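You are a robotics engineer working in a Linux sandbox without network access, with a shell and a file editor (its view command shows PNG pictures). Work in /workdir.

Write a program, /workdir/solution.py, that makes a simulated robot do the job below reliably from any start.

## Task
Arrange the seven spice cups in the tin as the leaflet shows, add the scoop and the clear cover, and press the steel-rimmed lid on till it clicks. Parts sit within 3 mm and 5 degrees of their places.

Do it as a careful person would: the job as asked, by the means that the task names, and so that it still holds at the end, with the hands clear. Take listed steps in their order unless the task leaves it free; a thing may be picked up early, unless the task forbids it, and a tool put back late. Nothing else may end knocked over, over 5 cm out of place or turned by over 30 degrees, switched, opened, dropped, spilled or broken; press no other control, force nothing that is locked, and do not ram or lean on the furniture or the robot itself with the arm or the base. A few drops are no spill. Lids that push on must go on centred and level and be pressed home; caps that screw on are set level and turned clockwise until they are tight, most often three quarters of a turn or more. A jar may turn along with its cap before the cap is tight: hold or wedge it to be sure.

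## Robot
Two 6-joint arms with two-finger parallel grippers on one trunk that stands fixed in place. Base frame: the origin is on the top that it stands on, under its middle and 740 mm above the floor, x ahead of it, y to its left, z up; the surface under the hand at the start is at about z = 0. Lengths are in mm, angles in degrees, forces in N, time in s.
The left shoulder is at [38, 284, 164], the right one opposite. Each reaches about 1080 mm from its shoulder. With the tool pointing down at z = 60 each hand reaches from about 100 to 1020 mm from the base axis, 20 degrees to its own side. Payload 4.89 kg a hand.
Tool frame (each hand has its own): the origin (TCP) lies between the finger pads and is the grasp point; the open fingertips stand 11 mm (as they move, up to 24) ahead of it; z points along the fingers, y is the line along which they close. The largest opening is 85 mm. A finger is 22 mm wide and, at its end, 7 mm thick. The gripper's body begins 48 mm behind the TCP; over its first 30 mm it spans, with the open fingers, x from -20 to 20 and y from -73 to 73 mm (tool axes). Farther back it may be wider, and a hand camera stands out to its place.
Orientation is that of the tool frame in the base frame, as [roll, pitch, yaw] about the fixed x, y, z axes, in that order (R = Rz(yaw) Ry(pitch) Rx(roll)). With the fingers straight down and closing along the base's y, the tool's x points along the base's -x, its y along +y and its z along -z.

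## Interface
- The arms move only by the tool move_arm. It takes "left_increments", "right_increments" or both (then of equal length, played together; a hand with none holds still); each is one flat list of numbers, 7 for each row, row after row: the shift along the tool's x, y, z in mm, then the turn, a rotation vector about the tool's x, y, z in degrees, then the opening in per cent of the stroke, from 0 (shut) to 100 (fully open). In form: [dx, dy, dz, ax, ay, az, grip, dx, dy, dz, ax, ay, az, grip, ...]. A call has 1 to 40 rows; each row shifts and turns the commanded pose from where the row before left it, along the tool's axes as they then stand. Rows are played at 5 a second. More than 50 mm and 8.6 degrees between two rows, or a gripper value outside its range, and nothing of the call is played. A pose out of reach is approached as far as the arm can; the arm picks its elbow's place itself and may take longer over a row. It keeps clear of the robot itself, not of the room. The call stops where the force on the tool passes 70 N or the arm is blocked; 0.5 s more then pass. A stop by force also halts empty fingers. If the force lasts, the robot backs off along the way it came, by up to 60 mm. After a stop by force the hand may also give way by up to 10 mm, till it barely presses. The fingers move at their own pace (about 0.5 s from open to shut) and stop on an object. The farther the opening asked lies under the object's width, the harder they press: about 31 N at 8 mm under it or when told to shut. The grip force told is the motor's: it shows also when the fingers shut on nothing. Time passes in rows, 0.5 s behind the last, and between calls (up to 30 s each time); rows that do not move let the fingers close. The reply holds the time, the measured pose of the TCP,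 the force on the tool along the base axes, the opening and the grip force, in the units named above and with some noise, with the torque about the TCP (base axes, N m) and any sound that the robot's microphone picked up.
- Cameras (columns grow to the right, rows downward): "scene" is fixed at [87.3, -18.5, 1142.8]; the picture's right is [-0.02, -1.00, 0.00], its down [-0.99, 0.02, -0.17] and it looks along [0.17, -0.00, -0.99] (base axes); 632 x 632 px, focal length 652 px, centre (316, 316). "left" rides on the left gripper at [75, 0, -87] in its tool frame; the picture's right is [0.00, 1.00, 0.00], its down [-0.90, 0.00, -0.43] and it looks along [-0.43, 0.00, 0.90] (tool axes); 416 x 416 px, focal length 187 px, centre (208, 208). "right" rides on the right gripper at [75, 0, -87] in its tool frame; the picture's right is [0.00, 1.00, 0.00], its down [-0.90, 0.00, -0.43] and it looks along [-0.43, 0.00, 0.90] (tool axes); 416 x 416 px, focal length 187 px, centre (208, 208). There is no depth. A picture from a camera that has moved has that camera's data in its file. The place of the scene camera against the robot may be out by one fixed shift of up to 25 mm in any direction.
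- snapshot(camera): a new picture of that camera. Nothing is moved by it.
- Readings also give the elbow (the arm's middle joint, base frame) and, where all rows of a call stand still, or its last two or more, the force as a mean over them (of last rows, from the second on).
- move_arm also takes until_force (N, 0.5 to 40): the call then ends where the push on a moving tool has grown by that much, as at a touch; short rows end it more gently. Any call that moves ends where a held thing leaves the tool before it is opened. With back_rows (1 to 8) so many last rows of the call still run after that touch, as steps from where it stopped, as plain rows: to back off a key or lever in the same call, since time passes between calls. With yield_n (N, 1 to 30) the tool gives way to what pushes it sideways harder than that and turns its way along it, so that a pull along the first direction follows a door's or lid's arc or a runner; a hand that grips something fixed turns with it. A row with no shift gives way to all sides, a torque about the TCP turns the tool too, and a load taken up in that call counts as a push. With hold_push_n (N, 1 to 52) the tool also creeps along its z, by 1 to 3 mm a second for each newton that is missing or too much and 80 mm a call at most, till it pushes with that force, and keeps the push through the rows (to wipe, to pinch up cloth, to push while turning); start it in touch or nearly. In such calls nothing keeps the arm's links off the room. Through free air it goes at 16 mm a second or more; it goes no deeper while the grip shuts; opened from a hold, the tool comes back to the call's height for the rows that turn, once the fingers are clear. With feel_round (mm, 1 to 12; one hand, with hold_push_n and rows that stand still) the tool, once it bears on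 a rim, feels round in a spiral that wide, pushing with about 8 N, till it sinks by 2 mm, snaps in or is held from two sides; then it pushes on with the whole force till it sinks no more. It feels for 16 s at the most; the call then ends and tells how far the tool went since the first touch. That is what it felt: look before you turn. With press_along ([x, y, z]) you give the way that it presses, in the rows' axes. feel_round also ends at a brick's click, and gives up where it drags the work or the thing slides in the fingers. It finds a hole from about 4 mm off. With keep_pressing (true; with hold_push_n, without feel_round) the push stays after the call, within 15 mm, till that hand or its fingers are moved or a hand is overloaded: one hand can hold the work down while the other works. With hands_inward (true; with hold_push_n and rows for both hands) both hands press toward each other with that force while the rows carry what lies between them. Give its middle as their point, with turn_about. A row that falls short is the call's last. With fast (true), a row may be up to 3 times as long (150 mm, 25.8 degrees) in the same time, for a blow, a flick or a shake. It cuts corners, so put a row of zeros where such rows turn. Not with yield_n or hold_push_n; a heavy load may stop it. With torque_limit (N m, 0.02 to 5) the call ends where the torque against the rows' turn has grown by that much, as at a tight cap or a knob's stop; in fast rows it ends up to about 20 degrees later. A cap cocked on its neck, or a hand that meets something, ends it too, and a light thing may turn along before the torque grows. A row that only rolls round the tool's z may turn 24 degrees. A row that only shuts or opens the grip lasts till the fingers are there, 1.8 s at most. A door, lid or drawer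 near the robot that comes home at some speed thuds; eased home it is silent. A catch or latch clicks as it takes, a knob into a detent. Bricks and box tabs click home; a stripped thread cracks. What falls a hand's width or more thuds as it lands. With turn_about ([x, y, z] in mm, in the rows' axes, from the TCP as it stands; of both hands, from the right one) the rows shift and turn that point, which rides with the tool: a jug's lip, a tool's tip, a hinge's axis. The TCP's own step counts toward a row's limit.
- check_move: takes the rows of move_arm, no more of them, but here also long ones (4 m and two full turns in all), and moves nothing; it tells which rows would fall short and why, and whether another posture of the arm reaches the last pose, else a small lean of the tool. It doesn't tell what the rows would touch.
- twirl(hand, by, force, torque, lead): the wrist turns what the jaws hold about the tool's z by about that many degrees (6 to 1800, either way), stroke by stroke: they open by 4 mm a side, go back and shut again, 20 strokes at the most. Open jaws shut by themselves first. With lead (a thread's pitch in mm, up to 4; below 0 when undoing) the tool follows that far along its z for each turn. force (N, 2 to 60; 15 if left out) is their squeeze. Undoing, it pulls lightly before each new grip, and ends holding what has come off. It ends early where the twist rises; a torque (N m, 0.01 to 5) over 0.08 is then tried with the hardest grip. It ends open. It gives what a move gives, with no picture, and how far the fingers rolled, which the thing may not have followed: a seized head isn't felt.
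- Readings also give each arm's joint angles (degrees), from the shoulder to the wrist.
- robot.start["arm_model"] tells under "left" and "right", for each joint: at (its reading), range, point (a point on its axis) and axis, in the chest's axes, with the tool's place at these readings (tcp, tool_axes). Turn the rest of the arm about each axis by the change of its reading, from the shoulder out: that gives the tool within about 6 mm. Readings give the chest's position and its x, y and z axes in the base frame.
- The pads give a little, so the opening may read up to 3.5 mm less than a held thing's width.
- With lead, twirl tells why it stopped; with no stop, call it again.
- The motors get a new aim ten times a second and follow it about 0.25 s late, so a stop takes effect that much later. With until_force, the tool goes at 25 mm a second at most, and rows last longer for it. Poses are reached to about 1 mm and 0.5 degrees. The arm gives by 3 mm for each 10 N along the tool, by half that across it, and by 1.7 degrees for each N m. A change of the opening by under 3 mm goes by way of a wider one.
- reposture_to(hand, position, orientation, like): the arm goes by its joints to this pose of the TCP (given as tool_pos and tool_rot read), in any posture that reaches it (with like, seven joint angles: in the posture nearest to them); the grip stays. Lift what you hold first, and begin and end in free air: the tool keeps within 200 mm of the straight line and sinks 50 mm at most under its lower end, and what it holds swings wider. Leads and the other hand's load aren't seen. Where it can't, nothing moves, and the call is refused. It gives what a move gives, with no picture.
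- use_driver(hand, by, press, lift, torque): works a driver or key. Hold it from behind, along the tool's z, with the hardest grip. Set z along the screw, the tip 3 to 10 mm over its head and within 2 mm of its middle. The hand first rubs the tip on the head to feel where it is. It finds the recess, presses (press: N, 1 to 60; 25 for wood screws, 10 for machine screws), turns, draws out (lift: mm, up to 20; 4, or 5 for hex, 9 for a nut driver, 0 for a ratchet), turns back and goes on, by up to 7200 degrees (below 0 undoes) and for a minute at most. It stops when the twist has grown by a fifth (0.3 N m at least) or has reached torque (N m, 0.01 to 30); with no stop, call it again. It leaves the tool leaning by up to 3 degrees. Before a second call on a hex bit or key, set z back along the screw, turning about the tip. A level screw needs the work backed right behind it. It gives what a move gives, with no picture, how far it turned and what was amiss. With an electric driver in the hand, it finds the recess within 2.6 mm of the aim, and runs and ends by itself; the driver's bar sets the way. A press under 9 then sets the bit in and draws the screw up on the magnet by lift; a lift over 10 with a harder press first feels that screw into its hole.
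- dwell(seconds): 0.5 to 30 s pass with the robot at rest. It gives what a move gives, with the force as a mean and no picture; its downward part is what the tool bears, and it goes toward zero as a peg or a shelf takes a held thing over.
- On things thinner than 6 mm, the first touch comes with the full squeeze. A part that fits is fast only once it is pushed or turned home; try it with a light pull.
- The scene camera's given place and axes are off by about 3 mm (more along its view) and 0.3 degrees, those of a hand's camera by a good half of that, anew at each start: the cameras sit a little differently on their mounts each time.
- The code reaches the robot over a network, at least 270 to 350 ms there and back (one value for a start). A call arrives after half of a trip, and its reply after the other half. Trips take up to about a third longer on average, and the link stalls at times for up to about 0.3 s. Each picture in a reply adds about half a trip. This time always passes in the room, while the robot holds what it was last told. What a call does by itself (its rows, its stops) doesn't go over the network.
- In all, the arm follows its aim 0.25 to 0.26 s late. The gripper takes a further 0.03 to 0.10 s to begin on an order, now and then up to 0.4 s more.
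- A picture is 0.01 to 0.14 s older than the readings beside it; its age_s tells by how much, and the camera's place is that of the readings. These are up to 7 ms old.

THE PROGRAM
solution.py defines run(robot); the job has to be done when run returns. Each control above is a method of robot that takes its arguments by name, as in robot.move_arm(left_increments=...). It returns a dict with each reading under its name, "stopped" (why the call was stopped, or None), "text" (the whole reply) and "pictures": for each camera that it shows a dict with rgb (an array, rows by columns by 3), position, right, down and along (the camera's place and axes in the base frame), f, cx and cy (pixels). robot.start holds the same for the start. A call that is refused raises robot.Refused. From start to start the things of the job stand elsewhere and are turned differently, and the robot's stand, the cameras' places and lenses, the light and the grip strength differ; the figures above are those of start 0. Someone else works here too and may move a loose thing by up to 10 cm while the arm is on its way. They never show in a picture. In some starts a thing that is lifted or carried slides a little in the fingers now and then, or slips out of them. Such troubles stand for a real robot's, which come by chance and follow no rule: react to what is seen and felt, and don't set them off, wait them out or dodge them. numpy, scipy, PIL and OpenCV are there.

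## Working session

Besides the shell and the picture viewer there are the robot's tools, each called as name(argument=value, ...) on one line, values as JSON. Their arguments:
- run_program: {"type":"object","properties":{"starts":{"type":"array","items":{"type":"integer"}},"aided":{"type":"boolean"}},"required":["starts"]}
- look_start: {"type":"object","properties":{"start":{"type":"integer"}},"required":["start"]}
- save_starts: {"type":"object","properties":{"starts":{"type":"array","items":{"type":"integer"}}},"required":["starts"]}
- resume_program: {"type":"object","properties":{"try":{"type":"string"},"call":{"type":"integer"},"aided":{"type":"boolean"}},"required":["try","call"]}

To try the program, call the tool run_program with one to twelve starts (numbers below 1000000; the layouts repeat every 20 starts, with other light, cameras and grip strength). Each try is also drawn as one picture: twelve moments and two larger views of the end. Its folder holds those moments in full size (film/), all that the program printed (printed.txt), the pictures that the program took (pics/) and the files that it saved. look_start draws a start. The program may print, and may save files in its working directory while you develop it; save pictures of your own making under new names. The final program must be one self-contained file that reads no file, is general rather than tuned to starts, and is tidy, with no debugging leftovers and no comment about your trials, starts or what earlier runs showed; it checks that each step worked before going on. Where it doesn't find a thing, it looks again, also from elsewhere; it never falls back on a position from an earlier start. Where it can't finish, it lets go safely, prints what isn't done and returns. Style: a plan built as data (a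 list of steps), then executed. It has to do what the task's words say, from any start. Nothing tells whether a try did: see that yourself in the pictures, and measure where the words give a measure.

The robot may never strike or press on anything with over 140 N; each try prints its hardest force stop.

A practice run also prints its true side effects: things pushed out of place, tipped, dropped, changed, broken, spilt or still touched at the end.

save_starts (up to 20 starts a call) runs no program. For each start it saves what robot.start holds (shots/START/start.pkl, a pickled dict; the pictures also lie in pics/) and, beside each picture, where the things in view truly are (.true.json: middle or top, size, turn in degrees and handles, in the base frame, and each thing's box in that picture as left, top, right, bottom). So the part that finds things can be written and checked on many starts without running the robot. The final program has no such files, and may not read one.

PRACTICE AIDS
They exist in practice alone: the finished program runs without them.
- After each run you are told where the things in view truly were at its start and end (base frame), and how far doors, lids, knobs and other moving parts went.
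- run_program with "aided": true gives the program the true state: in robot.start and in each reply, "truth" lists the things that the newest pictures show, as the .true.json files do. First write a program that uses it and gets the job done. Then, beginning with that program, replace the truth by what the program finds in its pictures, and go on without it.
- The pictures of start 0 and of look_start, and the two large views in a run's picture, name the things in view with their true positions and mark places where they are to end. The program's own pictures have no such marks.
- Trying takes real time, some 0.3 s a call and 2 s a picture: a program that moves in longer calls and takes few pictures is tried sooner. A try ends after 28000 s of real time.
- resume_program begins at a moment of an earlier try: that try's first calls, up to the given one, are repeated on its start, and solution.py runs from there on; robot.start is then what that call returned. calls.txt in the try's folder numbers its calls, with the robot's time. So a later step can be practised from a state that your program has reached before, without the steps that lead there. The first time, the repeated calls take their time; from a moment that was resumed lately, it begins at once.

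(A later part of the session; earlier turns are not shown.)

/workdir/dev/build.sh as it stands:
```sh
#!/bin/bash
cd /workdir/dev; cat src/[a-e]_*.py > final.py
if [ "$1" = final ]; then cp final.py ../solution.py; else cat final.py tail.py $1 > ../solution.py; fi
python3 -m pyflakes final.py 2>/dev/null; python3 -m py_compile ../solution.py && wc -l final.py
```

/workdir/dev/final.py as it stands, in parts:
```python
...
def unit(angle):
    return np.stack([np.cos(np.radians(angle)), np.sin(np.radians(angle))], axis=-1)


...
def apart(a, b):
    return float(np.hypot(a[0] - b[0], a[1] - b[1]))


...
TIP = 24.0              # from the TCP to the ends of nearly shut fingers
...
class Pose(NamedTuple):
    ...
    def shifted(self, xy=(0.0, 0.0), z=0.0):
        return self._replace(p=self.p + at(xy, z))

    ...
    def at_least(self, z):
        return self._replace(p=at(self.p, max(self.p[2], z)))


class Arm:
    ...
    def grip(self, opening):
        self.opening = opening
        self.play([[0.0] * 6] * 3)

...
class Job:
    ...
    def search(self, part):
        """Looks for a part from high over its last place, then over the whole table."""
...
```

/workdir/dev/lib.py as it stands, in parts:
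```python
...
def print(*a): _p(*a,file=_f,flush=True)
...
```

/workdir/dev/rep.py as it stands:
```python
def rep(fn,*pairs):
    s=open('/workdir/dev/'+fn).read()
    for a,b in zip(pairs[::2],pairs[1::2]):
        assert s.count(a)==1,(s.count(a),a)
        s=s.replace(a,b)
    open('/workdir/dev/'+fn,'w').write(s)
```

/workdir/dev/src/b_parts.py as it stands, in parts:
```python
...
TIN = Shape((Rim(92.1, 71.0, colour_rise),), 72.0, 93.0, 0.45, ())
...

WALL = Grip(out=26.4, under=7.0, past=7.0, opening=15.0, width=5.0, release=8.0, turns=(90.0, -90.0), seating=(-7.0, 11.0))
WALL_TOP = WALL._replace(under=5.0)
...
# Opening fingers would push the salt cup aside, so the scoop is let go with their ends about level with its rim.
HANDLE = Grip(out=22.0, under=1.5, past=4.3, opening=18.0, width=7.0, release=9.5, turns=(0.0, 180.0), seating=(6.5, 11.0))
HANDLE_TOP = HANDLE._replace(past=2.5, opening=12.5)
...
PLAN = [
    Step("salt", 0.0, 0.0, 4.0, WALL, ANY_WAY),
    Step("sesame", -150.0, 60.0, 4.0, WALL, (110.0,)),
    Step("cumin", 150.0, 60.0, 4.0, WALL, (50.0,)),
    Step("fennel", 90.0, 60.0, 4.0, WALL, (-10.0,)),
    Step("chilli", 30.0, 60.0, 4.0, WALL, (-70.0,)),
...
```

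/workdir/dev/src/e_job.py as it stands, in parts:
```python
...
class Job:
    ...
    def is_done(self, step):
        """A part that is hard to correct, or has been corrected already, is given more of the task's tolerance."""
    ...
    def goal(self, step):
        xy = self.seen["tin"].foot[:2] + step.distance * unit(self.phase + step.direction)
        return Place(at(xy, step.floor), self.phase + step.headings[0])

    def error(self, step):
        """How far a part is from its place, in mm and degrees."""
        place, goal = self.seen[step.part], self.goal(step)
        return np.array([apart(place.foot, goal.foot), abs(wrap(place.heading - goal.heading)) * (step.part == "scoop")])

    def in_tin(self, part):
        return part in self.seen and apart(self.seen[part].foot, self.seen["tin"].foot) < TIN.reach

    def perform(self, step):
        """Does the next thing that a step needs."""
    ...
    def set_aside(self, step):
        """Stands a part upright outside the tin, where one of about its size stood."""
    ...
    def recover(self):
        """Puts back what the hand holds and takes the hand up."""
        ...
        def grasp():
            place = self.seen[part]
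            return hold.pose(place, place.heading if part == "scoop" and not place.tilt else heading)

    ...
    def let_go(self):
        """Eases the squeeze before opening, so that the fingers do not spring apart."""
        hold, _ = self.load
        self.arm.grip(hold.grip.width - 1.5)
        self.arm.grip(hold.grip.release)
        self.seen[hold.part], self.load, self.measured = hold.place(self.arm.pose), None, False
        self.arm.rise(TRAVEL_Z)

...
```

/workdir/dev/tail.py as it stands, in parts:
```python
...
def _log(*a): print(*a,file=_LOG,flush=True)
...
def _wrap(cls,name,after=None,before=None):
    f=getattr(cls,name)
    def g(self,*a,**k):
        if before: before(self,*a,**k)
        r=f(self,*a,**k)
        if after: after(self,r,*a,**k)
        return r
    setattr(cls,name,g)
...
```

```bash
cd /workdir/runs; python3 - <<'E'
import glob,re,numpy as np
rows=[]
for f in sorted(glob.glob('028_*/log.txt')):
    L=open(f).read().split('\n')
    for i,l in enumerate(L):
        m=re.match(r'  seated (salt|sesame|cumin|fennel|chilli|mustard seed|turmeric) \[(.*)\]',l)
        if m:
            w=[float(re.search(r' w ([\d.]+)',L[i+k]).group(1)) for k in(-1,1,2)]
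            t=[float(L[i+k].split()[1]) for k in(-1,1,2)]
            e=next(x for x in L[i:] if x.startswith('  ERR')); mm=re.search(m.group(1)[:4]+r' \[(.*?)\]',e)
            err=np.array(mm.group(1).split(),float)[:2] if mm else np.zeros(2)
            rows.append((*w,t[1]-t[0],t[2]-t[1],np.hypot(*err),m.group(1)[:4]))
R=np.array([r[:6] for r in rows]); print(len(R)); 
print('held',np.percentile(R[:,0],[0,10,50,90,100]),'ease-held',np.percentile(R[:,1]-R[:,0],[0,10,50,90,100]).round(1),'rel',np.percentile(R[:,2],[0,10,50,90,100]))
print('err',np.percentile(R[:,5],[10,50,75,90,100]).round(2))
for n in 'salt sesa cumi fenn chil must turm'.split(): print(n,np.round([r[5] for r in rows if r[6]==n],1),np.round([r[0] for r in rows if r[6]==n],1))
print(np.round(R[:,3],1)); print(np.round(R[:,4],1))
E
```

```text
84
held [4.1 4.5 4.8 4.9 5.1] ease-held [0.  0.  0.  0.  0.8] rel [7.6 7.8 8.  8.2 8.2]
err [0.45 0.97 1.45 1.92 2.77]
salt [1.2 1.5 2.1 0.6 0.9 0.5 0.9 0.4 1.1 0.7 1.7 1.6] [4.8 4.6 5.  4.7 4.7 4.9 4.6 4.8 4.6 4.8 4.9 4.7]
sesa [1.7 0.7 1.4 0.9 2.1 1.2 1.  0.6 2.7 0.7 0.9 1.3] [4.4 4.7 4.6 4.8 4.4 4.8 4.5 4.8 4.6 4.9 4.6 4.2]
cumi [0.  2.1 1.7 0.9 0.5 1.1 0.4 0.5 1.8 0.3 0.4 0.9] [5.  4.7 4.9 5.1 4.6 4.8 4.2 4.9 4.5 5.  4.7 4.7]
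fenn [0.9 0.6 0.5 1.4 0.7 1.3 1.2 0.8 0.  0.3 1.8 1.3] [4.9 4.1 4.9 4.5 4.8 4.8 4.9 4.8 4.8 4.6 4.9 4.9]
chil [1.  0.4 0.9 0.7 0.8 0.6 2.1 0.4 1.6 1.1 1.3 0.8] [4.6 5.  5.1 4.9 4.7 4.5 4.7 4.8 4.8 4.3 4.8 4.8]
must [1.2 0.9 0.8 1.5 1.6 1.1 0.9 1.9 1.6 1.9 0.6 0.8] [4.9 4.9 4.8 4.6 4.9 4.6 4.6 5.  4.6 4.7 4.6 4.4]
turm [0.9 2.4 2.  1.4 1.4 0.5 1.2 0.4 1.  2.8 1.3 0.5] [4.7 5.1 4.9 4.9 4.7 4.9 4.7 4.8 4.6 4.6 4.6 4.9]
[1.4 1.4 1.6 1.4 1.5 1.5 1.5 1.4 1.4 1.5 1.4 1.4 1.4 1.4 1.5 1.5 1.5 1.5
 1.4 1.5 1.6 1.4 1.5 1.4 1.5 1.4 1.4 1.4 1.5 1.5 1.6 1.5 1.5 1.4 1.4 1.5
 1.5 1.5 1.6 1.6 1.5 1.5 1.4 1.4 1.4 1.4 1.4 1.4 1.4 1.5 1.5 1.5 1.5 1.4
 1.6 1.6 1.4 1.4 1.4 1.4 1.4 1.4 1.5 1.5 1.5 1.5 1.5 1.5 1.5 1.5 1.5 1.4
 1.4 1.5 1.4 1.4 1.4 1.6 1.5 1.5 1.4 1.5 1.5 1.5]
[1.6 1.4 1.9 1.4 1.4 1.4 1.4 1.7 1.4 1.3 1.4 1.4 1.4 1.5 1.4 1.5 1.4 1.4
 1.5 1.5 1.4 1.5 1.4 1.4 1.4 1.5 1.4 1.4 1.4 1.5 1.5 1.4 1.4 1.5 1.4 1.5
 1.5 1.6 1.5 1.5 1.6 1.5 1.4 1.4 1.4 1.3 1.4 1.4 1.3 1.4 1.5 1.4 1.5 1.5
 1.5 1.4 1.4 1.4 1.4 1.4 1.4 1.5 1.4 1.4 1.5 1.5 1.4 1.5 1.4 1.4 1.4 1.5
 1.4 1.4 1.5 1.4 1.4 1.6 1.4 1.5 1.6 1.4 1.5 1.6]
```

```bash
cd /workdir/dev; python3 - <<'E'
from rep import rep
rep('src/e_job.py','self.arm.grip(hold.grip.width - 1.5)','self.arm.grip(max(0.0, self.arm.width - 2.7))')
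rep('src/b_parts.py','width=7.0, release=9.5,','width=7.0, release=10.3,','width=5.0, release=8.0,','width=5.0, release=8.4,')
E
cat > x_scoop.py <<'E'

# ======== test: the scoop in and out of the salt cup
PLAN[:]=[PLAN[0],PLAN[7]]
VAR=[('A',[HANDLE]),('B',[HANDLE._replace(past=3.5,seating=(4.,9.))]),('C',[HANDLE._replace(out=24.5,under=1.,past=0.,seating=(.5,7.),turns=(180.,),leans=(-30.,)),HANDLE._replace(out=24.5,under=1.,past=0.,seating=(.5,7.),turns=(0.,),leans=(30.,))])]
_ch=Job.choose
def choose(job,part,grips,goal,set_headings,measure):
    return _ch(job,part,_S['v'][1] if part=='scoop' and measure else grips,goal,set_headings,measure)
Job.choose=choose
def station(self, hold, grasp, gap):
    stand_off = max(0.0, hold.overhang + 20.0 - gap*np.tan(np.radians(31+grasp.lean)))
    pose = grasp.shifted(stand_off * unit(grasp.yaw), hold.depth + gap+abs(grasp.lean)/6)
    over_wall = abs(apart(pose.p, self.seen["tin"].foot) - TIN.reach) < 45.0
    return pose.at_least(TIN.height + TIP + 8.0) if over_wall else pose
Job.station=station
def _run(robot):
    job=Job(robot)
    for k in range(9):
        _S['v']=VAR[k%3]
        for _ in range(8):
            try:
                if job.acquainted and job.in_tin('scoop') and 'scoop' not in job.lost: job.set_aside(PLAN[1])
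                elif not job.is_done(PLAN[0]): job.corrections.clear(); job.perform(PLAN[0])
                else:
                    job.perform(PLAN[1])
                    if job.in_tin('scoop') and job.measured: break
            except Setback as e: print(' -',e); job.recover()
def _before(job,step):
    if step.part=='scoop' and job.measured: _S['salt']=job.seen['salt'].foot-job.seen['tin'].foot
def _after(job,r,step):
    if step.part=='scoop' and job.in_tin('scoop') and job.measured:
        _log('RES',_S['v'][0],job.arm.side[0],*(job.seen['salt'].foot-job.seen['tin'].foot-_S['salt'])[:2].round(1),*(job.seen['scoop'].foot-job.goal(step).foot-.5*_S['salt'])[:2].round(1),job.error(step)[1])
_wrap(Job,'bring',_after,_before)
_print=print
def print(*a,**k):
    if k or a[0]==' -': _print(*a,**k)
E
./build.sh x_scoop.py
```

```text
1207 final.py
```

run_program(starts=[36,42,32,33,26,29], aided=true)

```text
start 36: the program ran to its end; ended at 1582 s after 840 calls; force stops 0; side effects: none; picture: runs/034_start36/film.png
truly, at the start (base frame, mm): round spice tin middle [324.0, 58.0, 36.0], turned -95.0 degrees; salt cup middle [399.0, 226.0, 25.0], turned 90.0 degrees; turmeric cup middle [221.0, 315.0, 25.0], turned 90.0 degrees; mustard seed cup middle [399.0, 404.0, 25.0], turned 90.0 degrees; chilli cup middle [221.0, 226.0, 25.0], turned 90.0 degrees; fennel cup middle [163.0, 116.0, 21.0], turned 95.0 degrees; cumin cup middle [399.0, 315.0, 25.0], turned 90.0 degrees; sesame cup middle [310.0, 404.0, 25.0], turned 90.0 degrees; spice scoop middle [62.0, 273.0, 8.0], turned 105.0 degrees; clear inner cover middle [237.0, -177.0, 15.0], turned 90.0 degrees; steel-rimmed lid middle [445.0, -178.0, 23.0], turned 90.0 degrees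; yellow dishcloth middle [440.0, 606.0, 18.0]; spice tin leaflet middle [579.0, 216.0, 133.0], turned -88.0 degrees; red checked cloth middle [252.0, 620.0, 24.0]; long maroon tray middle [345.0, -177.0, 7.0], turned -90.0 degrees; square blue tray middle [310.0, 315.0, 7.0], turned -90.0 degrees
truly, at the end (base frame, mm): round spice tin middle [324.0, 58.0, 36.0], turned -95.0 degrees; salt cup middle [324.0, 62.0, 25.0], turned 89.0 degrees; turmeric cup middle [221.0, 315.0, 25.0], turned 90.0 degrees; mustard seed cup middle [399.0, 404.0, 25.0], turned 90.0 degrees; chilli cup middle [221.0, 226.0, 25.0], turned 90.0 degrees; fennel cup middle [163.0, 116.0, 21.0], turned 95.0 degrees; cumin cup middle [399.0, 315.0, 25.0], turned 90.0 degrees; sesame cup middle [310.0, 404.0, 25.0], turned 90.0 degrees; spice scoop middle [333.0, 64.0, 36.0], turned -85.0 degrees; clear inner cover middle [237.0, -177.0, 15.0], turned 90.0 degrees; steel-rimmed lid middle [445.0, -178.0, 23.0], turned 90.0 degrees; spice tin leaflet middle [579.0, 216.0, 133.0], turned -88.0 degrees; square blue tray middle [310.0, 315.0, 7.0], turned -90.0 degrees; long maroon tray middle [345.0, -177.0, 7.0], turned -90.0 degrees
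 - the fingers met something on the way down
 - it is not where it was
 - it is not where it was
 - the fingers did not close on it
 - the fingers met something on the way down
 - the fingers met something on the way down
 - the fingers met something on the way down
 - the fingers met something on the way down
 - the fingers met something on the way down
 - the fingers met something on the way down
 - the fingers met something on the way down
 - the fingers met something on the way down
 - the fingers met something on the way down
 - the fingers met something on the way down
 - the fingers met something on the way down
 - neither hand can take the scoop
 - neither hand can take the scoop
 - neither hand can take the scoop
 - neither hand can take the scoop
 - neither hand can take the scoop
 - neither hand can take the scoop
 - neither hand can take the scoop
 - neither hand can take the scoop
 - neither hand can take the scoop
 - neither hand can take the scoop
 - neither hand can take the scoop
 - neither hand can take the scoop
 - neither hand can take the scoop
 - neither hand can take the scoop
 - neither hand can take the scoop
 - neither hand can take the scoop
 - neither hand can take the scoop
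 - neither hand can take the scoop
 - neither hand can take the scoop
 - neither hand can take the scoop

start 42: the program ran to its end; ended at 1381 s after 712 calls; force stops 0; side effects: none; picture: runs/034_start42/film.png
truly, at the start (base frame, mm): round spice tin middle [374.0, -4.0, 36.0], turned -93.0 degrees; salt cup middle [316.0, 262.0, 25.0], turned -141.0 degrees; turmeric cup middle [66.0, 223.0, 21.0], turned -62.0 degrees; mustard seed cup middle [449.0, 354.0, 25.0], turned 90.0 degrees; chilli cup middle [169.0, 78.0, 21.0], turned 32.0 degrees; fennel cup middle [271.0, 354.0, 25.0], turned 90.0 degrees; cumin cup middle [432.0, 212.0, 25.0], turned 168.0 degrees; sesame cup middle [360.0, 354.0, 25.0], turned 90.0 degrees; spice scoop middle [566.0, 359.0, 8.0], turned -4.0 degrees; clear inner cover middle [290.0, -255.0, 15.0], turned 92.0 degrees; steel-rimmed lid middle [498.0, -249.0, 23.0], turned 92.0 degrees; yellow dishcloth middle [490.0, 556.0, 18.0]; spice tin leaflet middle [664.0, 100.0, 133.0], turned -91.0 degrees; long maroon tray middle [398.0, -252.0, 7.0], turned -88.0 degrees; square blue tray middle [360.0, 265.0, 7.0], turned -90.0 degrees
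truly, at the end (base frame, mm): round spice tin middle [374.0, -4.0, 36.0], turned -93.0 degrees; salt cup middle [373.0, -5.0, 25.0], turned -173.0 degrees; turmeric cup middle [66.0, 223.0, 21.0], turned -62.0 degrees; mustard seed cup middle [449.0, 354.0, 25.0], turned 90.0 degrees; chilli cup middle [169.0, 78.0, 21.0], turned 32.0 degrees; fennel cup middle [271.0, 354.0, 25.0], turned 90.0 degrees; cumin cup middle [432.0, 212.0, 25.0], turned 168.0 degrees; sesame cup middle [360.0, 354.0, 25.0], turned 90.0 degrees; spice scoop middle [373.0, -5.0, 36.0], turned -91.0 degrees; clear inner cover middle [290.0, -255.0, 15.0], turned 92.0 degrees; steel-rimmed lid middle [498.0, -249.0, 23.0], turned 92.0 degrees; long maroon tray middle [398.0, -252.0, 7.0], turned -88.0 degrees; spice tin leaflet middle [664.0, 100.0, 133.0], turned -91.0 degrees; square blue tray middle [360.0, 265.0, 7.0], turned -90.0 degrees
 - the left hand did not get where it was sent
 - the fingers did not close on it
 - the fingers did not close on it
 - the fingers met something on the way down

start 32: the program ran to its end; ended at 1521 s after 801 calls; force stops 0; side effects: none; picture: runs/034_start32/film.png
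truly, at the start (base frame, mm): round spice tin middle [276.0, 12.0, 36.0], turned 79.0 degrees; salt cup middle [417.0, 272.0, 25.0], turned 73.0 degrees; turmeric cup middle [289.0, 293.0, 25.0], turned 91.0 degrees; mustard seed cup middle [124.0, 241.0, 21.0], turned 168.0 degrees; chilli cup middle [459.0, -74.0, 21.0], turned 63.0 degrees; fennel cup middle [287.0, 382.0, 25.0], turned 91.0 degrees; cumin cup middle [469.0, 50.0, 21.0], turned -138.0 degrees; sesame cup middle [416.0, 367.0, 25.0], turned -159.0 degrees; spice scoop middle [353.0, 245.0, 12.0], turned 81.0 degrees; clear inner cover middle [269.0, -267.0, 15.0], turned 79.0 degrees; steel-rimmed lid middle [473.0, -307.0, 23.0], turned 79.0 degrees; spice tin leaflet middle [643.0, 88.0, 133.0], turned -93.0 degrees; long maroon tray middle [375.0, -288.0, 7.0], turned -101.0 degrees; yellow dishcloth middle [490.0, 556.0, 18.0]; square blue tray middle [378.0, 295.0, 7.0], turned -89.0 degrees; stone mortar middle [700.0, -440.0, 45.0], turned -90.0 degrees
truly, at the end (base frame, mm): round spice tin middle [276.0, 12.0, 36.0], turned 79.0 degrees; salt cup middle [277.0, 13.0, 25.0], turned 41.0 degrees; turmeric cup middle [289.0, 293.0, 25.0], turned 91.0 degrees; mustard seed cup middle [124.0, 241.0, 21.0], turned 168.0 degrees; chilli cup middle [459.0, -74.0, 21.0], turned 63.0 degrees; fennel cup middle [287.0, 382.0, 25.0], turned 91.0 degrees; cumin cup middle [469.0, 50.0, 21.0], turned -138.0 degrees; sesame cup middle [416.0, 367.0, 25.0], turned -159.0 degrees; spice scoop middle [276.0, 12.0, 36.0], turned -87.0 degrees; clear inner cover middle [269.0, -267.0, 15.0], turned 79.0 degrees; steel-rimmed lid middle [473.0, -307.0, 23.0], turned 79.0 degrees; square blue tray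 middle [378.0, 295.0, 7.0], turned -89.0 degrees; long maroon tray middle [375.0, -288.0, 7.0], turned -101.0 degrees; spice tin leaflet middle [643.0, 88.0, 133.0], turned -93.0 degrees
 - stopped in row 1 (right hand): the held thing left the tool
 - the fingers did not close on it
 - the fingers met something on the way down
 - the fingers did not close on it
 - it is not where it was
 - the fingers did not close on it
 - the fingers met something on the way down

start 33: the program ran to its end; ended at 1567 s after 878 calls; force stops 0; side effects: none; picture: runs/034_start33/film.png
truly, at the start (base frame, mm): round spice tin middle [309.0, -49.0, 36.0], turned -95.0 degrees; salt cup middle [399.0, 126.0, 25.0], turned 90.0 degrees; turmeric cup middle [221.0, 215.0, 25.0], turned 90.0 degrees; mustard seed cup middle [399.0, 304.0, 25.0], turned 90.0 degrees; chilli cup middle [105.0, 15.0, 21.0], turned 36.0 degrees; fennel cup middle [221.0, 304.0, 25.0], turned 90.0 degrees; cumin cup middle [399.0, 215.0, 25.0], turned 90.0 degrees; sesame cup middle [310.0, 304.0, 25.0], turned 90.0 degrees; spice scoop middle [242.0, 377.0, 8.0], turned -17.0 degrees; clear inner cover middle [241.0, -279.0, 15.0], turned 89.0 degrees; steel-rimmed lid middle [449.0, -284.0, 23.0], turned 89.0 degrees; spice tin leaflet middle [593.0, 82.0, 133.0], turned -87.0 degrees; yellow dishcloth middle [440.0, 506.0, 18.0]; long maroon tray middle [349.0, -281.0, 7.0], turned -91.0 degrees
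truly, at the end (base frame, mm): round spice tin middle [309.0, -49.0, 36.0], turned -95.0 degrees; salt cup middle [309.0, -49.0, 25.0], turned 83.0 degrees; turmeric cup middle [221.0, 215.0, 25.0], turned 90.0 degrees; mustard seed cup middle [399.0, 304.0, 25.0], turned 90.0 degrees; chilli cup middle [105.0, 15.0, 21.0], turned 36.0 degrees; fennel cup middle [221.0, 304.0, 25.0], turned 90.0 degrees; cumin cup middle [399.0, 215.0, 25.0], turned 90.0 degrees; sesame cup middle [310.0, 304.0, 25.0], turned 90.0 degrees; spice scoop middle [308.0, -49.0, 36.0], turned -89.0 degrees; clear inner cover middle [241.0, -279.0, 15.0], turned 89.0 degrees; steel-rimmed lid middle [449.0, -284.0, 23.0], turned 89.0 degrees; long maroon tray middle [349.0, -281.0, 7.0], turned -91.0 degrees; square blue tray middle [310.0, 215.0, 7.0], turned -90.0 degrees; spice tin leaflet middle [593.0, 82.0, 133.0], turned -87.0 degrees
 - it is not where it was
 - the fingers met something on the way down
 - the fingers met something on the way down

start 26: the program ran to its end; ended at 1235 s after 694 calls; force stops 0; side effects: none; picture: runs/034_start26/film.png
truly, at the start (base frame, mm): round spice tin middle [282.0, -91.0, 36.0], turned 5.0 degrees; salt cup middle [449.0, 76.0, 25.0], turned 90.0 degrees; turmeric cup middle [271.0, 165.0, 25.0], turned 90.0 degrees; mustard seed cup middle [449.0, 254.0, 25.0], turned 90.0 degrees; chilli cup middle [271.0, 76.0, 25.0], turned 90.0 degrees; fennel cup middle [271.0, 254.0, 25.0], turned 90.0 degrees; cumin cup middle [449.0, 165.0, 25.0], turned 90.0 degrees; sesame cup middle [360.0, 254.0, 25.0], turned 90.0 degrees; spice scoop middle [526.0, -66.0, 8.0], turned -95.0 degrees; clear inner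 cover middle [296.0, -347.0, 15.0], turned 91.0 degrees; steel-rimmed lid middle [504.0, -342.0, 23.0], turned 91.0 degrees; spice tin leaflet middle [662.0, 4.0, 133.0], turned -91.0 degrees; long maroon tray middle [404.0, -345.0, 7.0], turned -89.0 degrees; yellow dishcloth middle [490.0, 456.0, 18.0]; square blue tray middle [360.0, 165.0, 7.0], turned -90.0 degrees; stone mortar middle [700.0, -540.0, 45.0], turned -90.0 degrees
truly, at the end (base frame, mm): round spice tin middle [282.0, -91.0, 36.0], turned 5.0 degrees; salt cup middle [281.0, -91.0, 25.0], turned 95.0 degrees; turmeric cup middle [271.0, 165.0, 25.0], turned 90.0 degrees; mustard seed cup middle [449.0, 254.0, 25.0], turned 90.0 degrees; chilli cup middle [271.0, 76.0, 25.0], turned 90.0 degrees; fennel cup middle [271.0, 254.0, 25.0], turned 90.0 degrees; cumin cup middle [449.0, 165.0, 25.0], turned 90.0 degrees; sesame cup middle [360.0, 254.0, 25.0], turned 90.0 degrees; spice scoop middle [282.0, -92.0, 36.0], turned -90.0 degrees; clear inner cover middle [296.0, -347.0, 15.0], turned 91.0 degrees; steel-rimmed lid middle [504.0, -342.0, 23.0], turned 91.0 degrees; square blue tray middle [360.0, 165.0, 7.0], turned -90.0 degrees; long maroon tray middle [404.0, -345.0, 7.0], turned -89.0 degrees; spice tin leaflet middle [662.0, 4.0, 133.0], turned -91.0 degrees
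 - the fingers did not close on it
 - the fingers met something on the way down
 - it is not where it was
 - it is not where it was
 - the fingers did not close on it

start 29: the program ran to its end; ended at 1582 s after 836 calls; force stops 0; side effects: none; picture: runs/034_start29/film.png
truly, at the start (base frame, mm): round spice tin middle [304.0, -54.0, 36.0], turned -90.0 degrees; salt cup middle [399.0, 126.0, 25.0], turned 90.0 degrees; turmeric cup middle [43.0, 169.0, 21.0], turned 141.0 degrees; mustard seed cup middle [399.0, 304.0, 25.0], turned 90.0 degrees; chilli cup middle [240.0, 145.0, 25.0], turned 95.0 degrees; fennel cup middle [221.0, 304.0, 25.0], turned 90.0 degrees; cumin cup middle [399.0, 215.0, 25.0], turned 90.0 degrees; sesame cup middle [310.0, 304.0, 25.0], turned 90.0 degrees; spice scoop middle [65.0, 251.0, 8.0], turned -76.0 degrees; clear inner cover middle [254.0, -287.0, 15.0], turned 91.0 degrees; steel-rimmed lid middle [462.0, -283.0, 23.0], turned 91.0 degrees; yellow dishcloth middle [440.0, 506.0, 18.0]; spice tin leaflet middle [590.0, 100.0, 133.0], turned -97.0 degrees; long maroon tray middle [362.0, -285.0, 7.0], turned -89.0 degrees; red checked cloth middle [252.0, 520.0, 24.0]; square blue tray middle [310.0, 215.0, 7.0], turned -90.0 degrees
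truly, at the end (base frame, mm): round spice tin middle [304.0, -54.0, 36.0], turned -90.0 degrees; salt cup middle [305.0, -54.0, 25.0], turned 54.0 degrees; turmeric cup middle [43.0, 169.0, 21.0], turned 141.0 degrees; mustard seed cup middle [399.0, 304.0, 25.0], turned 90.0 degrees; chilli cup middle [240.0, 145.0, 25.0], turned 95.0 degrees; fennel cup middle [221.0, 304.0, 25.0], turned 90.0 degrees; cumin cup middle [399.0, 215.0, 25.0], turned 90.0 degrees; sesame cup middle [310.0, 304.0, 25.0], turned 90.0 degrees; spice scoop middle [305.0, -53.0, 36.0], turned -90.0 degrees; clear inner cover middle [254.0, -287.0, 15.0], turned 91.0 degrees; steel-rimmed lid middle [462.0, -283.0, 23.0], turned 91.0 degrees; long maroon tray middle [362.0, -285.0, 7.0], turned -89.0 degrees; square blue tray middle [310.0, 215.0, 7.0], turned -90.0 degrees; spice tin leaflet middle [590.0, 100.0, 133.0], turned -97.0 degrees
 - it is not where it was
 - the fingers did not close on it
```

```bash
cd /workdir/runs; grep -h "^RES" 034_*/log.txt | sort -s -k2,2 | awk '{printf "%s%s salt %5s %5s scoop %5s %5s %4s%s", $2,$3,$4,$5,$6,$7,$8,(NR%3?" | ":"\n")}'
```

```text
Ar salt   1.2  -0.7 scoop   1.2  -0.8  1.5 | Ar salt   1.0  -0.2 scoop   1.4  -2.9  0.5 | Ar salt   1.6  -0.1 scoop   0.9  -1.5  1.5
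Ar salt   0.7  -0.6 scoop   1.6  -0.9  0.0 | Ar salt   0.0  -0.0 scoop   0.7   0.6  0.0 | Ar salt  -0.0  -0.1 scoop   1.4  -0.2  0.5
Ar salt  -3.2  -0.0 scoop  -3.0  -2.4  0.0 | Ar salt   0.7  -0.1 scoop   0.8  -1.6  0.5 | Ar salt   0.5  -0.2 scoop   1.4  -2.0  0.5
Ar salt  -0.6   0.0 scoop  -1.4  -1.3  0.5 | Ar salt   0.0  -0.0 scoop  -1.1   0.1  1.0 | Ar salt   4.1   0.1 scoop   2.3   0.5  0.0
Ar salt  -0.0  -0.1 scoop   0.1  -0.1  0.5 | Ar salt  -0.7  -0.2 scoop  -1.3  -1.8  0.5 | Al salt   0.2  -0.2 scoop   0.3  -1.0  0.0
Br salt   0.1  -0.1 scoop   0.0  -2.1  0.0 | Br salt  -0.0  -0.0 scoop   0.6   0.1  0.5 | Br salt  -0.0  -0.0 scoop  -0.2  -0.2  1.0
Br salt   3.9   0.0 scoop   4.2   1.3  0.0 | Br salt   1.2  -1.5 scoop   0.9  -3.6  1.5 | Br salt  -0.1  -2.1 scoop   0.4  -3.2  1.0
Br salt  -0.1  -0.0 scoop   0.5  -0.8  0.0 | Br salt   3.6  -0.4 scoop   2.7  -1.2  0.0 | Br salt  -0.7  -1.7 scoop  -1.7  -1.6  1.0
Br salt  -0.0  -0.1 scoop  -0.8  -1.7  0.5 | Br salt   0.3  -1.5 scoop  -0.2  -2.3  0.5 | Bl salt  -0.8  -0.8 scoop  -1.3  -0.5  0.5
Br salt   0.2  -2.4 scoop   0.1  -1.7  3.0 | Br salt  -1.7  -0.1 scoop  -0.9  -0.7  0.5 | Cr salt   0.0  -0.1 scoop   0.2   0.2  0.5
Cr salt  -0.0  -0.0 scoop   0.4  -0.6  0.0 | Cr salt   0.0  -0.0 scoop   1.0   1.3  1.0 | Cr salt  -0.0   0.0 scoop   0.5   0.8  0.5
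Cr salt   0.0  -0.1 scoop   0.6   1.2  0.0 | Cr salt  -0.0  -0.0 scoop   0.1  -2.2  0.0 | Cr salt   0.0  -0.1 scoop  -1.2  -0.6  0.5
Cr salt  -0.0   0.1 scoop  -0.5  -1.3  0.5 | Cr salt   0.0  -0.0 scoop  -1.3  -0.3  1.0 | Cr salt  -0.0   0.1 scoop  -0.2  -2.2  1.0
Cr salt  -0.0   0.1 scoop   0.3  -3.1  0.5 | 
```

```bash
cd /workdir/dev; ls; wc -l src/*; cat build.sh; ls ../runs | tail -30
```

```text
aided.py
ask.py
ask2.py
build.sh
data.py
devlog.py
drawlay.py
ev.sh
final.py
inhand.py
ins.py
lay.py
layouts.pk
leaf.png
leaf.py
leaf2.py
lib.py
m.png
m2.png
mkdrops.py
mont.py
motion.py
mounts.pk
mounts2.pk
old
pics.py
probe1.py
probe10.py
probe2.py
probe3.py
probe4.py
probe5.py
probe6.py
probe7.py
probe8.py
probe9.py
rep.py
sheet.py
sheet0.png
sheet12.png
sheet18.png
sheet6.png
short.py
src
t1.py
t2.py
t3.py
t4.py
t5.py
t6.py
t7.py
t8.py
t9.py
tail.py
u1.py
u2.py
u3.py
u4.py
v0.py
vis.py
w1.py
w10.py
w2.py
w3.py
w4.py
w5.py
w6.py
w7.py
w8.py
w9.py
x_dropdata.py
x_drops.py
x_scoop.py
x_stage.py
   45 src/a_head.py
  131 src/b_parts.py
  281 src/c_vision.py
  192 src/d_motion.py
  558 src/e_job.py
 1207 total
#!/bin/bash
cd /workdir/dev; cat src/[a-e]_*.py > final.py
if [ "$1" = final ]; then cp final.py ../solution.py; else cat final.py tail.py $1 > ../solution.py; fi
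python3 -m pyflakes final.py 2>/dev/null; python3 -m py_compile ../solution.py && wc -l final.py
028_start26
028_start28
028_start30
028_start32
028_start33
028_start9
029_start16
029_start2
029_start26
029_start28
029_start32
029_start33
030_start32
030_start33
031_start32
031_start33
032_start16
032_start2
032_start26
032_start28
032_start32
032_start33
033_start26
033_start33
034_start26
034_start29
034_start32
034_start33
034_start36
034_start42
```

```bash
cd /workdir/dev; cat src/a_head.py src/b_parts.py src/d_motion.py
```

```text
"""Fills the round spice tin as its leaflet shows, and closes it.

The hand cameras find the parts by their round rims and tell the spices apart by colour. Each step of PLAN
looks for its part, grips it, sets it down by touch and checks the result; a step that fails is tried again.
Lengths are in mm, angles in degrees, forces in N. Directions are measured from the base's x toward its y.
"""
from collections import Counter
from typing import Callable, NamedTuple

import cv2
import numpy as np
from scipy import ndimage
from scipy.optimize import least_squares, linear_sum_assignment
from scipy.signal import fftconvolve
from scipy.spatial.transform import Rotation


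class Setback(Exception):
    """Something did not go as planned; the step may be tried again."""


def wrap(angle):
    return (angle + 180.0) % 360.0 - 180.0


def unit(angle):
    return np.stack([np.cos(np.radians(angle)), np.sin(np.radians(angle))], axis=-1)


def normed(v):
    return v / np.linalg.norm(v, axis=-1, keepdims=True)


def bearing(v):
    return float(np.degrees(np.arctan2(v[1], v[0])))


def at(xy, z):
    return np.array([xy[0], xy[1], z], float)


def apart(a, b):
    return float(np.hypot(a[0] - b[0], a[1] - b[1]))


# ---------------------------------------------------------------- the parts
# A cue scores, along each spoke of a polar cut-out (axis 0 runs outward), how much a spot looks like a rim.

def whiteness_rise(lab, rgb):
    return ndimage.gaussian_filter1d(rgb.min(axis=2), 2.5, axis=0, order=1)


def whiteness_fall(lab, rgb):
    return -whiteness_rise(lab, rgb)


def colour_rise(lab, rgb):
    return ndimage.gaussian_filter1d(np.hypot(lab[..., 1], lab[..., 2]), 3.0, axis=0, order=1)


def bright_line(lab, rgb):
    ridge = -ndimage.gaussian_filter1d(rgb.min(axis=2), 3.75, axis=0, order=2)
    contrast = np.linalg.norm(ndimage.gaussian_filter1d(lab, 1.25, axis=0, order=1), axis=2)
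    return np.sign(ridge) * np.sqrt(np.abs(ridge)) * ndimage.gaussian_filter1d(np.sqrt(contrast), 5.0, axis=0)


def any_line(lab, rgb):
    return np.abs(bright_line(lab, rgb))


class Rim(NamedTuple):
    radius: float
    height: float
    cue: Callable


class Shape(NamedTuple):
    rims: tuple         # its circles, with their heights over its foot
    height: float
    reach: float        # radius of the room that it takes
    match: float        # least outline score that counts as a sighting
    perches: tuple      # heights at which its foot can come to rest in or on the tin
    bottom: float = 0.0     # of a hollow part: the height of what is seen inside


TIN = Shape((Rim(92.1, 71.0, colour_rise),), 72.0, 93.0, 0.45, ())
CUP = Shape((Rim(28.0, 40.6, any_line),), 42.0, 29.0, 0.40, (46.0,), 24.0)
SCOOP = Shape((Rim(10.35, 15.6, bright_line),), 16.0, 35.0, 0.50, (28.0, 46.0), 1.5)
COVER = Shape((Rim(88.3, 3.2, whiteness_fall), Rim(81.9, 3.2, whiteness_rise)), 21.0, 88.0, 0.55, (46.0, 72.0))
LID = Shape((Rim(96.2, 14.2, colour_rise), Rim(69.9, 15.8, whiteness_rise)), 38.0, 97.0, 0.45, (61.0, 72.0))

# Each spice in dim and in bright light, as log(L + 16), a / (L + 16), b / (L + 16) of its Lab colour.
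SPICES = {
    "salt": ((4.40, 0.01, 0.03), (4.70, 0.00, 0.02)),
    "sesame": ((4.35, 0.04, 0.30), (4.62, 0.00, 0.29)),
    "cumin": ((3.87, 0.14, 0.26), (4.10, 0.14, 0.26)),
    "fennel": ((4.17, -0.20, 0.39), (4.40, -0.19, 0.39)),
    "chilli": ((3.98, 0.68, 0.41), (4.22, 0.68, 0.41)),
    "mustard seed": ((3.60, 0.03, 0.02), (3.92, 0.02, 0.03)),
    "turmeric": ((4.38, 0.15, 0.69), (4.68, -0.06, 0.57)),
}
SPICE_SPREAD = np.array([0.15, 0.04, 0.05])
SHAPES = {"tin": TIN, **dict.fromkeys(SPICES, CUP), "scoop": SCOOP, "cover": COVER, "lid": LID}

HANDLE_SPAN, HANDLE_WIDTH = (13.0, 34.0), 7.0   # of the scoop, from the middle of its bowl
GROUND = 2.0                                    # between the table's top and a tray's floor
UP = np.array([0.0, 0.0, 1.0])


class Place(NamedTuple):
    foot: np.ndarray        # the middle of a part's underside; of the scoop, of its bowl
    heading: float = 0.0    # the direction of the scoop's handle
    up: np.ndarray = UP     # its axis

    @property
    def tilt(self):
        return np.degrees(np.arccos(min(1.0, self.up[2])))

    def above(self, height):
        return self.foot + height * self.up


# ---------------------------------------------------------------- the plan

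class Grip(NamedTuple):
    out: float          # from the part's axis to the pinch, along the heading at which it is taken
    under: float        # from the part's top down to the pinch
    past: float         # from the pinch on to the fingertips
    opening: float      # on the way to the part
    width: float        # when it is held
    release: float
    turns: tuple        # yaws of the hand against that heading
    leans: tuple = (0.0,)           # of the hand against the part's axis
    seating: tuple = (-7.0, 5.0)    # the lowest and the highest that it is let go at, from its place


WALL = Grip(out=26.4, under=7.0, past=7.0, opening=15.0, width=5.0, release=8.4, turns=(90.0, -90.0), seating=(-7.0, 11.0))
WALL_TOP = WALL._replace(under=5.0)
BODY = Grip(out=0.0, under=18.0, past=14.0, opening=69.0, width=58.5, release=69.0, turns=(180.0,),
            leans=(0.0, -15.0, -30.0, -45.0, -60.0, -75.0, -90.0))
# Opening fingers would push the salt cup aside, so the scoop is let go with their ends about level with its rim.
HANDLE = Grip(out=22.0, under=1.5, past=4.3, opening=18.0, width=7.0, release=10.3, turns=(0.0, 180.0), seating=(6.5, 11.0))
HANDLE_TOP = HANDLE._replace(past=2.5, opening=12.5)
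BOWL = Grip(out=0.0, under=5.0, past=5.0, opening=34.0, width=21.0, release=30.0, turns=(0.0, 180.0))
BOWL_TOP = BOWL._replace(out=10.0, under=1.5, past=2.0, opening=26.0)
BOWL_FOOT = BOWL._replace(under=15.0, past=7.0, turns=(180.0,), leans=(-60.0, -75.0, -90.0))
COVER_KNOB = Grip(out=0.0, under=6.5, past=6.5, opening=40.0, width=19.5, release=35.0, turns=(0.0,),
                  leans=(0.0, 8.0, -8.0, 15.0, -15.0))
LID_KNOB = COVER_KNOB._replace(under=7.5, opening=48.0, width=27.5, release=45.0)
ANY_WAY = tuple(range(0, 360, 30))


class Step(NamedTuple):
    part: str
    direction: float    # of its place, from the middle of the tin
    distance: float
    floor: float        # the height of its foot there
    grip: Grip
    headings: tuple     # at which it may go in; a cup's leave the outer finger a gap between the other cups
    presses: tuple = ()


PLAN = [
    Step("salt", 0.0, 0.0, 4.0, WALL, ANY_WAY),
    Step("sesame", -150.0, 60.0, 4.0, WALL, (110.0,)),
    Step("cumin", 150.0, 60.0, 4.0, WALL, (50.0,)),
    Step("fennel", 90.0, 60.0, 4.0, WALL, (-10.0,)),
    Step("chilli", 30.0, 60.0, 4.0, WALL, (-70.0,)),
    Step("mustard seed", -30.0, 60.0, 4.0, WALL, (-130.0,)),
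    Step("turmeric", -90.0, 60.0, 4.0, WALL_TOP, (-13.5, -166.5)),
    Step("scoop", 90.0, 12.0, 28.0, HANDLE, (-90.0,)),
    Step("cover", 0.0, 0.0, 46.0, COVER_KNOB, ANY_WAY),
    Step("lid", 0.0, 0.0, 61.0, LID_KNOB, ANY_WAY, presses=(12.0, 17.0, 22.0, 28.0, 35.0)),
]


# ---------------------------------------------------------------- moving

STROKE = 85.0
TIP = 24.0              # from the TCP to the ends of nearly shut fingers
WRIST_OFFSET = 127.5    # of the wrist, sideways from the plane in which the arm bends
TRAVEL_Z = 150.0        # the empty hand passes over all parts at this height
BACK = 500.0            # the leaflet stands behind about this x


class Pose(NamedTuple):
    """The hand, fingers down. Its camera is on the side away from yaw, and lean tips the fingers toward yaw."""
    p: np.ndarray
    yaw: float
    lean: float = 0.0

    @property
    def rot(self):
        return Rotation.from_euler("xyz", [180.0, self.lean, 180.0 + self.yaw], degrees=True).as_matrix()

    def shifted(self, xy=(0.0, 0.0), z=0.0):
        return self._replace(p=self.p + at(xy, z))

    def backed(self, distance):
        return self._replace(p=self.p - distance * self.rot[:, 2])

    def at_least(self, z):
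        return self._replace(p=at(self.p, max(self.p[2], z)))


class Arm:
    """One arm. Rows add to the commanded pose, so that is tracked in aim and aim_rot."""

    def __init__(self, robot, side):
        self.robot, self.side, self.reply = robot, side, robot.start
        self.sign = 1.0 if side == "left" else -1.0
        self.base = np.add(robot.start["arm_model"][side]["point"][0][:2], robot.start["chest position"][:2])
        self.aim, self.aim_rot, self.opening = self.pos, self.rot, 0.0
        self.mount, self.calibrated, self.parked = np.zeros(6), False, False

    @property
    def pos(self):
        return np.array(self.reply[f"{self.side}_tool_pos"])

    @property
    def rot(self):
        return Rotation.from_euler("xyz", self.reply[f"{self.side}_tool_rot"], degrees=True).as_matrix()

    @property
    def width(self):
        return self.reply[f"{self.side}_width"]

    @property
    def pose(self):
        return Pose(self.aim, bearing(self.aim_rot[:, 1]) - 90.0, np.degrees(np.arcsin(-self.aim_rot[2, 0])))

    def look(self):
        return View(self.robot.snapshot(camera=self.side)["pictures"][self.side], self.width, self.mount)

    def relaxed_yaw(self, p):
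        """The hand's yaw at a point with the last joint in the middle of its range."""
        offset = np.degrees(np.arcsin(min(1.0, WRIST_OFFSET / apart(p, self.base))))
        return bearing(p[:2] - self.base) + self.sign * offset

    def pose_over(self, xy, z, twist):
        """A pose over a point, or as near to that as is easily reached."""
        p = at(self.base + np.clip(apart(xy, self.base), 270.0, 850.0) * unit(bearing(xy[:2] - self.base)), z)
        return Pose(p, self.relaxed_yaw(p) + twist)

    def strain(self, pose):
        """A cost for poses near the ends of the arm's ranges, or with the camera or the wrist near the leaflet."""
        wrist = pose.backed(250.0).p
        radius = apart(wrist, self.base)
        twist = abs(wrap(pose.yaw - self.relaxed_yaw(pose.p)))
        excess = [300.0 - radius, 248.0 - radius, radius - 800.0, radius - 880.0, twist - 120.0, twist - 168.0,
                  max(pose.p[0] + 100.0 * pose.rot[0, 0], wrist[0]) - BACK]
        return np.maximum(excess, 0.0) @ [2.0, 15.0, 3.0, 15.0, 1.0, 30.0, 3.0] + 0.05 * twist + 12.0 * abs(pose.lean)

    def swing(self, start, end, pieces=6):
        """Poses on an arc round the arm's base, along which the last joint stays in range, kept in front of the leaflet."""
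        def polar(pose):
            twist = wrap(pose.yaw - self.relaxed_yaw(pose.p))
            return bearing(pose.p[:2] - self.base), apart(pose.p, self.base), pose.p[2], twist, pose.lean

        poses = []
        for angle, radius, z, twist, lean in np.linspace(polar(start), polar(end), pieces + 1):
            p = at(np.minimum(self.base + radius * unit(angle), (BACK, np.inf)), z)
            poses.append(Pose(p, self.relaxed_yaw(p) + twist, lean))
        return poses + [end]

    def route(self, end):
        up = self.pose.at_least(TRAVEL_Z)
        return [up, *self.swing(up, end.at_least(TRAVEL_Z)), end]

    def rows(self, poses, step, turn=8.0):
        rows, p, rot = [], self.aim, self.aim_rot
        for pose in poses:
            spin = Rotation.from_matrix(rot.T @ pose.rot).as_rotvec(degrees=True)
            count = int(np.ceil(max(np.linalg.norm(pose.p - p) / step, np.linalg.norm(spin) / turn, 1e-6)))
            for _ in range(count):
                rows.append([*(rot.T @ (pose.p - p) / count), *(spin / count)])
                rot = rot @ Rotation.from_rotvec(spin / count, degrees=True).as_matrix()
            p = pose.p
        return rows

    def increments(self, rows):
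        return {f"{self.side}_increments": [float(v) for row in rows for v in (*row, self.opening / STROKE * 100.0)]}

    def play(self, rows, **options):
        """Plays rows; tells whether they ran to their end."""
        for first in range(0, len(rows), 40):
            self.reply = self.robot.move_arm(**self.increments(rows[first:first + 40]), **options)
            if self.reply["stopped"]:
                return False
        return True

    def can_follow(self, poses):
        return "fall short" not in self.robot.check_move(**self.increments(self.rows(poses, 1000.0, 120.0)))["text"]

    def follow(self, poses, step=45.0):
        for stretch in (poses, poses[-1:], poses[-1:]):
            ran = self.play(self.rows(stretch, step))
            turned = np.degrees(Rotation.from_matrix(self.rot.T @ poses[-1].rot).magnitude())
            if ran and np.linalg.norm(self.pos - poses[-1].p) < 3.5 and turned < 1.2:
                return self.arrived(poses[-1])
            setback = self.fell_short()
            if not ran:
                break
        raise setback

    def arrived(self, pose):
        """Takes a pose for the aim, trimmed by half of what the hand is off, so that errors do not add up."""
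        self.aim, self.aim_rot = pose.p + 0.5 * (self.pos - pose.p), pose.rot

    def fell_short(self):
        """Takes the measured pose for the aim, and tells what stopped the hand."""
        self.aim, self.aim_rot = self.pos, self.rot
        return Setback((self.reply["stopped"] or f"the {self.side} hand did not get where it was sent").split(";")[0])

    def travel(self, pose):
        poses = self.route(pose)
        if not self.can_follow(poses):
            raise Setback(f"the {self.side} hand has no way to {np.round(pose.p)}")
        self.follow(poses)

    def feel(self, poses, force=4.0, step=3.0):
        """Creeps through poses; tells whether the hand touched something."""
        for pose in poses:
            start = self.aim
            ran = self.play(self.rows([pose], step), until_force=force)
            if not ran and "force on the tool changed" in self.reply["stopped"]:
                way = normed(pose.p - start)
                self.aim = start + way * ((self.pos - start) @ way)
                return True
            if not ran or np.linalg.norm(self.pos - pose.p) > 4.5:
                raise self.fell_short()
            self.arrived(pose)
        return False

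    def rise(self, z):
        """Straight up: slowly out from between things, then faster."""
        self.follow([self.pose.at_least(min(z, self.aim[2] + 20.0))], 4.0)
        self.follow([self.pose.at_least(z)], 12.0)

    def grip(self, opening):
        self.opening = opening
        self.play([[0.0] * 6] * 3)

    def press(self, force):
        """Pushes straight down; tells whether a click was heard."""
        self.play([[0.0] * 6] * 6, hold_push_n=force, press_along=[float(v) for v in -self.aim_rot[2]])
        return "snap" in str(self.reply.get("heard"))

    def sweep(self, stops):
        """Swings through stops given as (direction, distance, height) from the arm's base."""
        poses = [self.pose.at_least(TRAVEL_Z + 50.0)]
        for angle, radius, z in stops:
            poses += self.swing(poses[-1], self.pose_over(self.base + radius * unit(angle), z, 0.0))
        self.follow(poses)

    def park(self):
        """Stands the arm upright, out of the other one's way."""
        if not self.parked:
            angle = bearing(self.aim[:2] - self.base)
            self.sweep([(angle, 450.0, 480.0), (angle, 300.0, 690.0), (-self.sign * 115.0, 300.0, 690.0)])
            self.parked = True

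    def unpark(self):
        if self.parked:
            self.parked = False
            self.sweep([(-self.sign * 45.0, 300.0, 690.0), (-self.sign * 45.0, 450.0, 300.0)])
```

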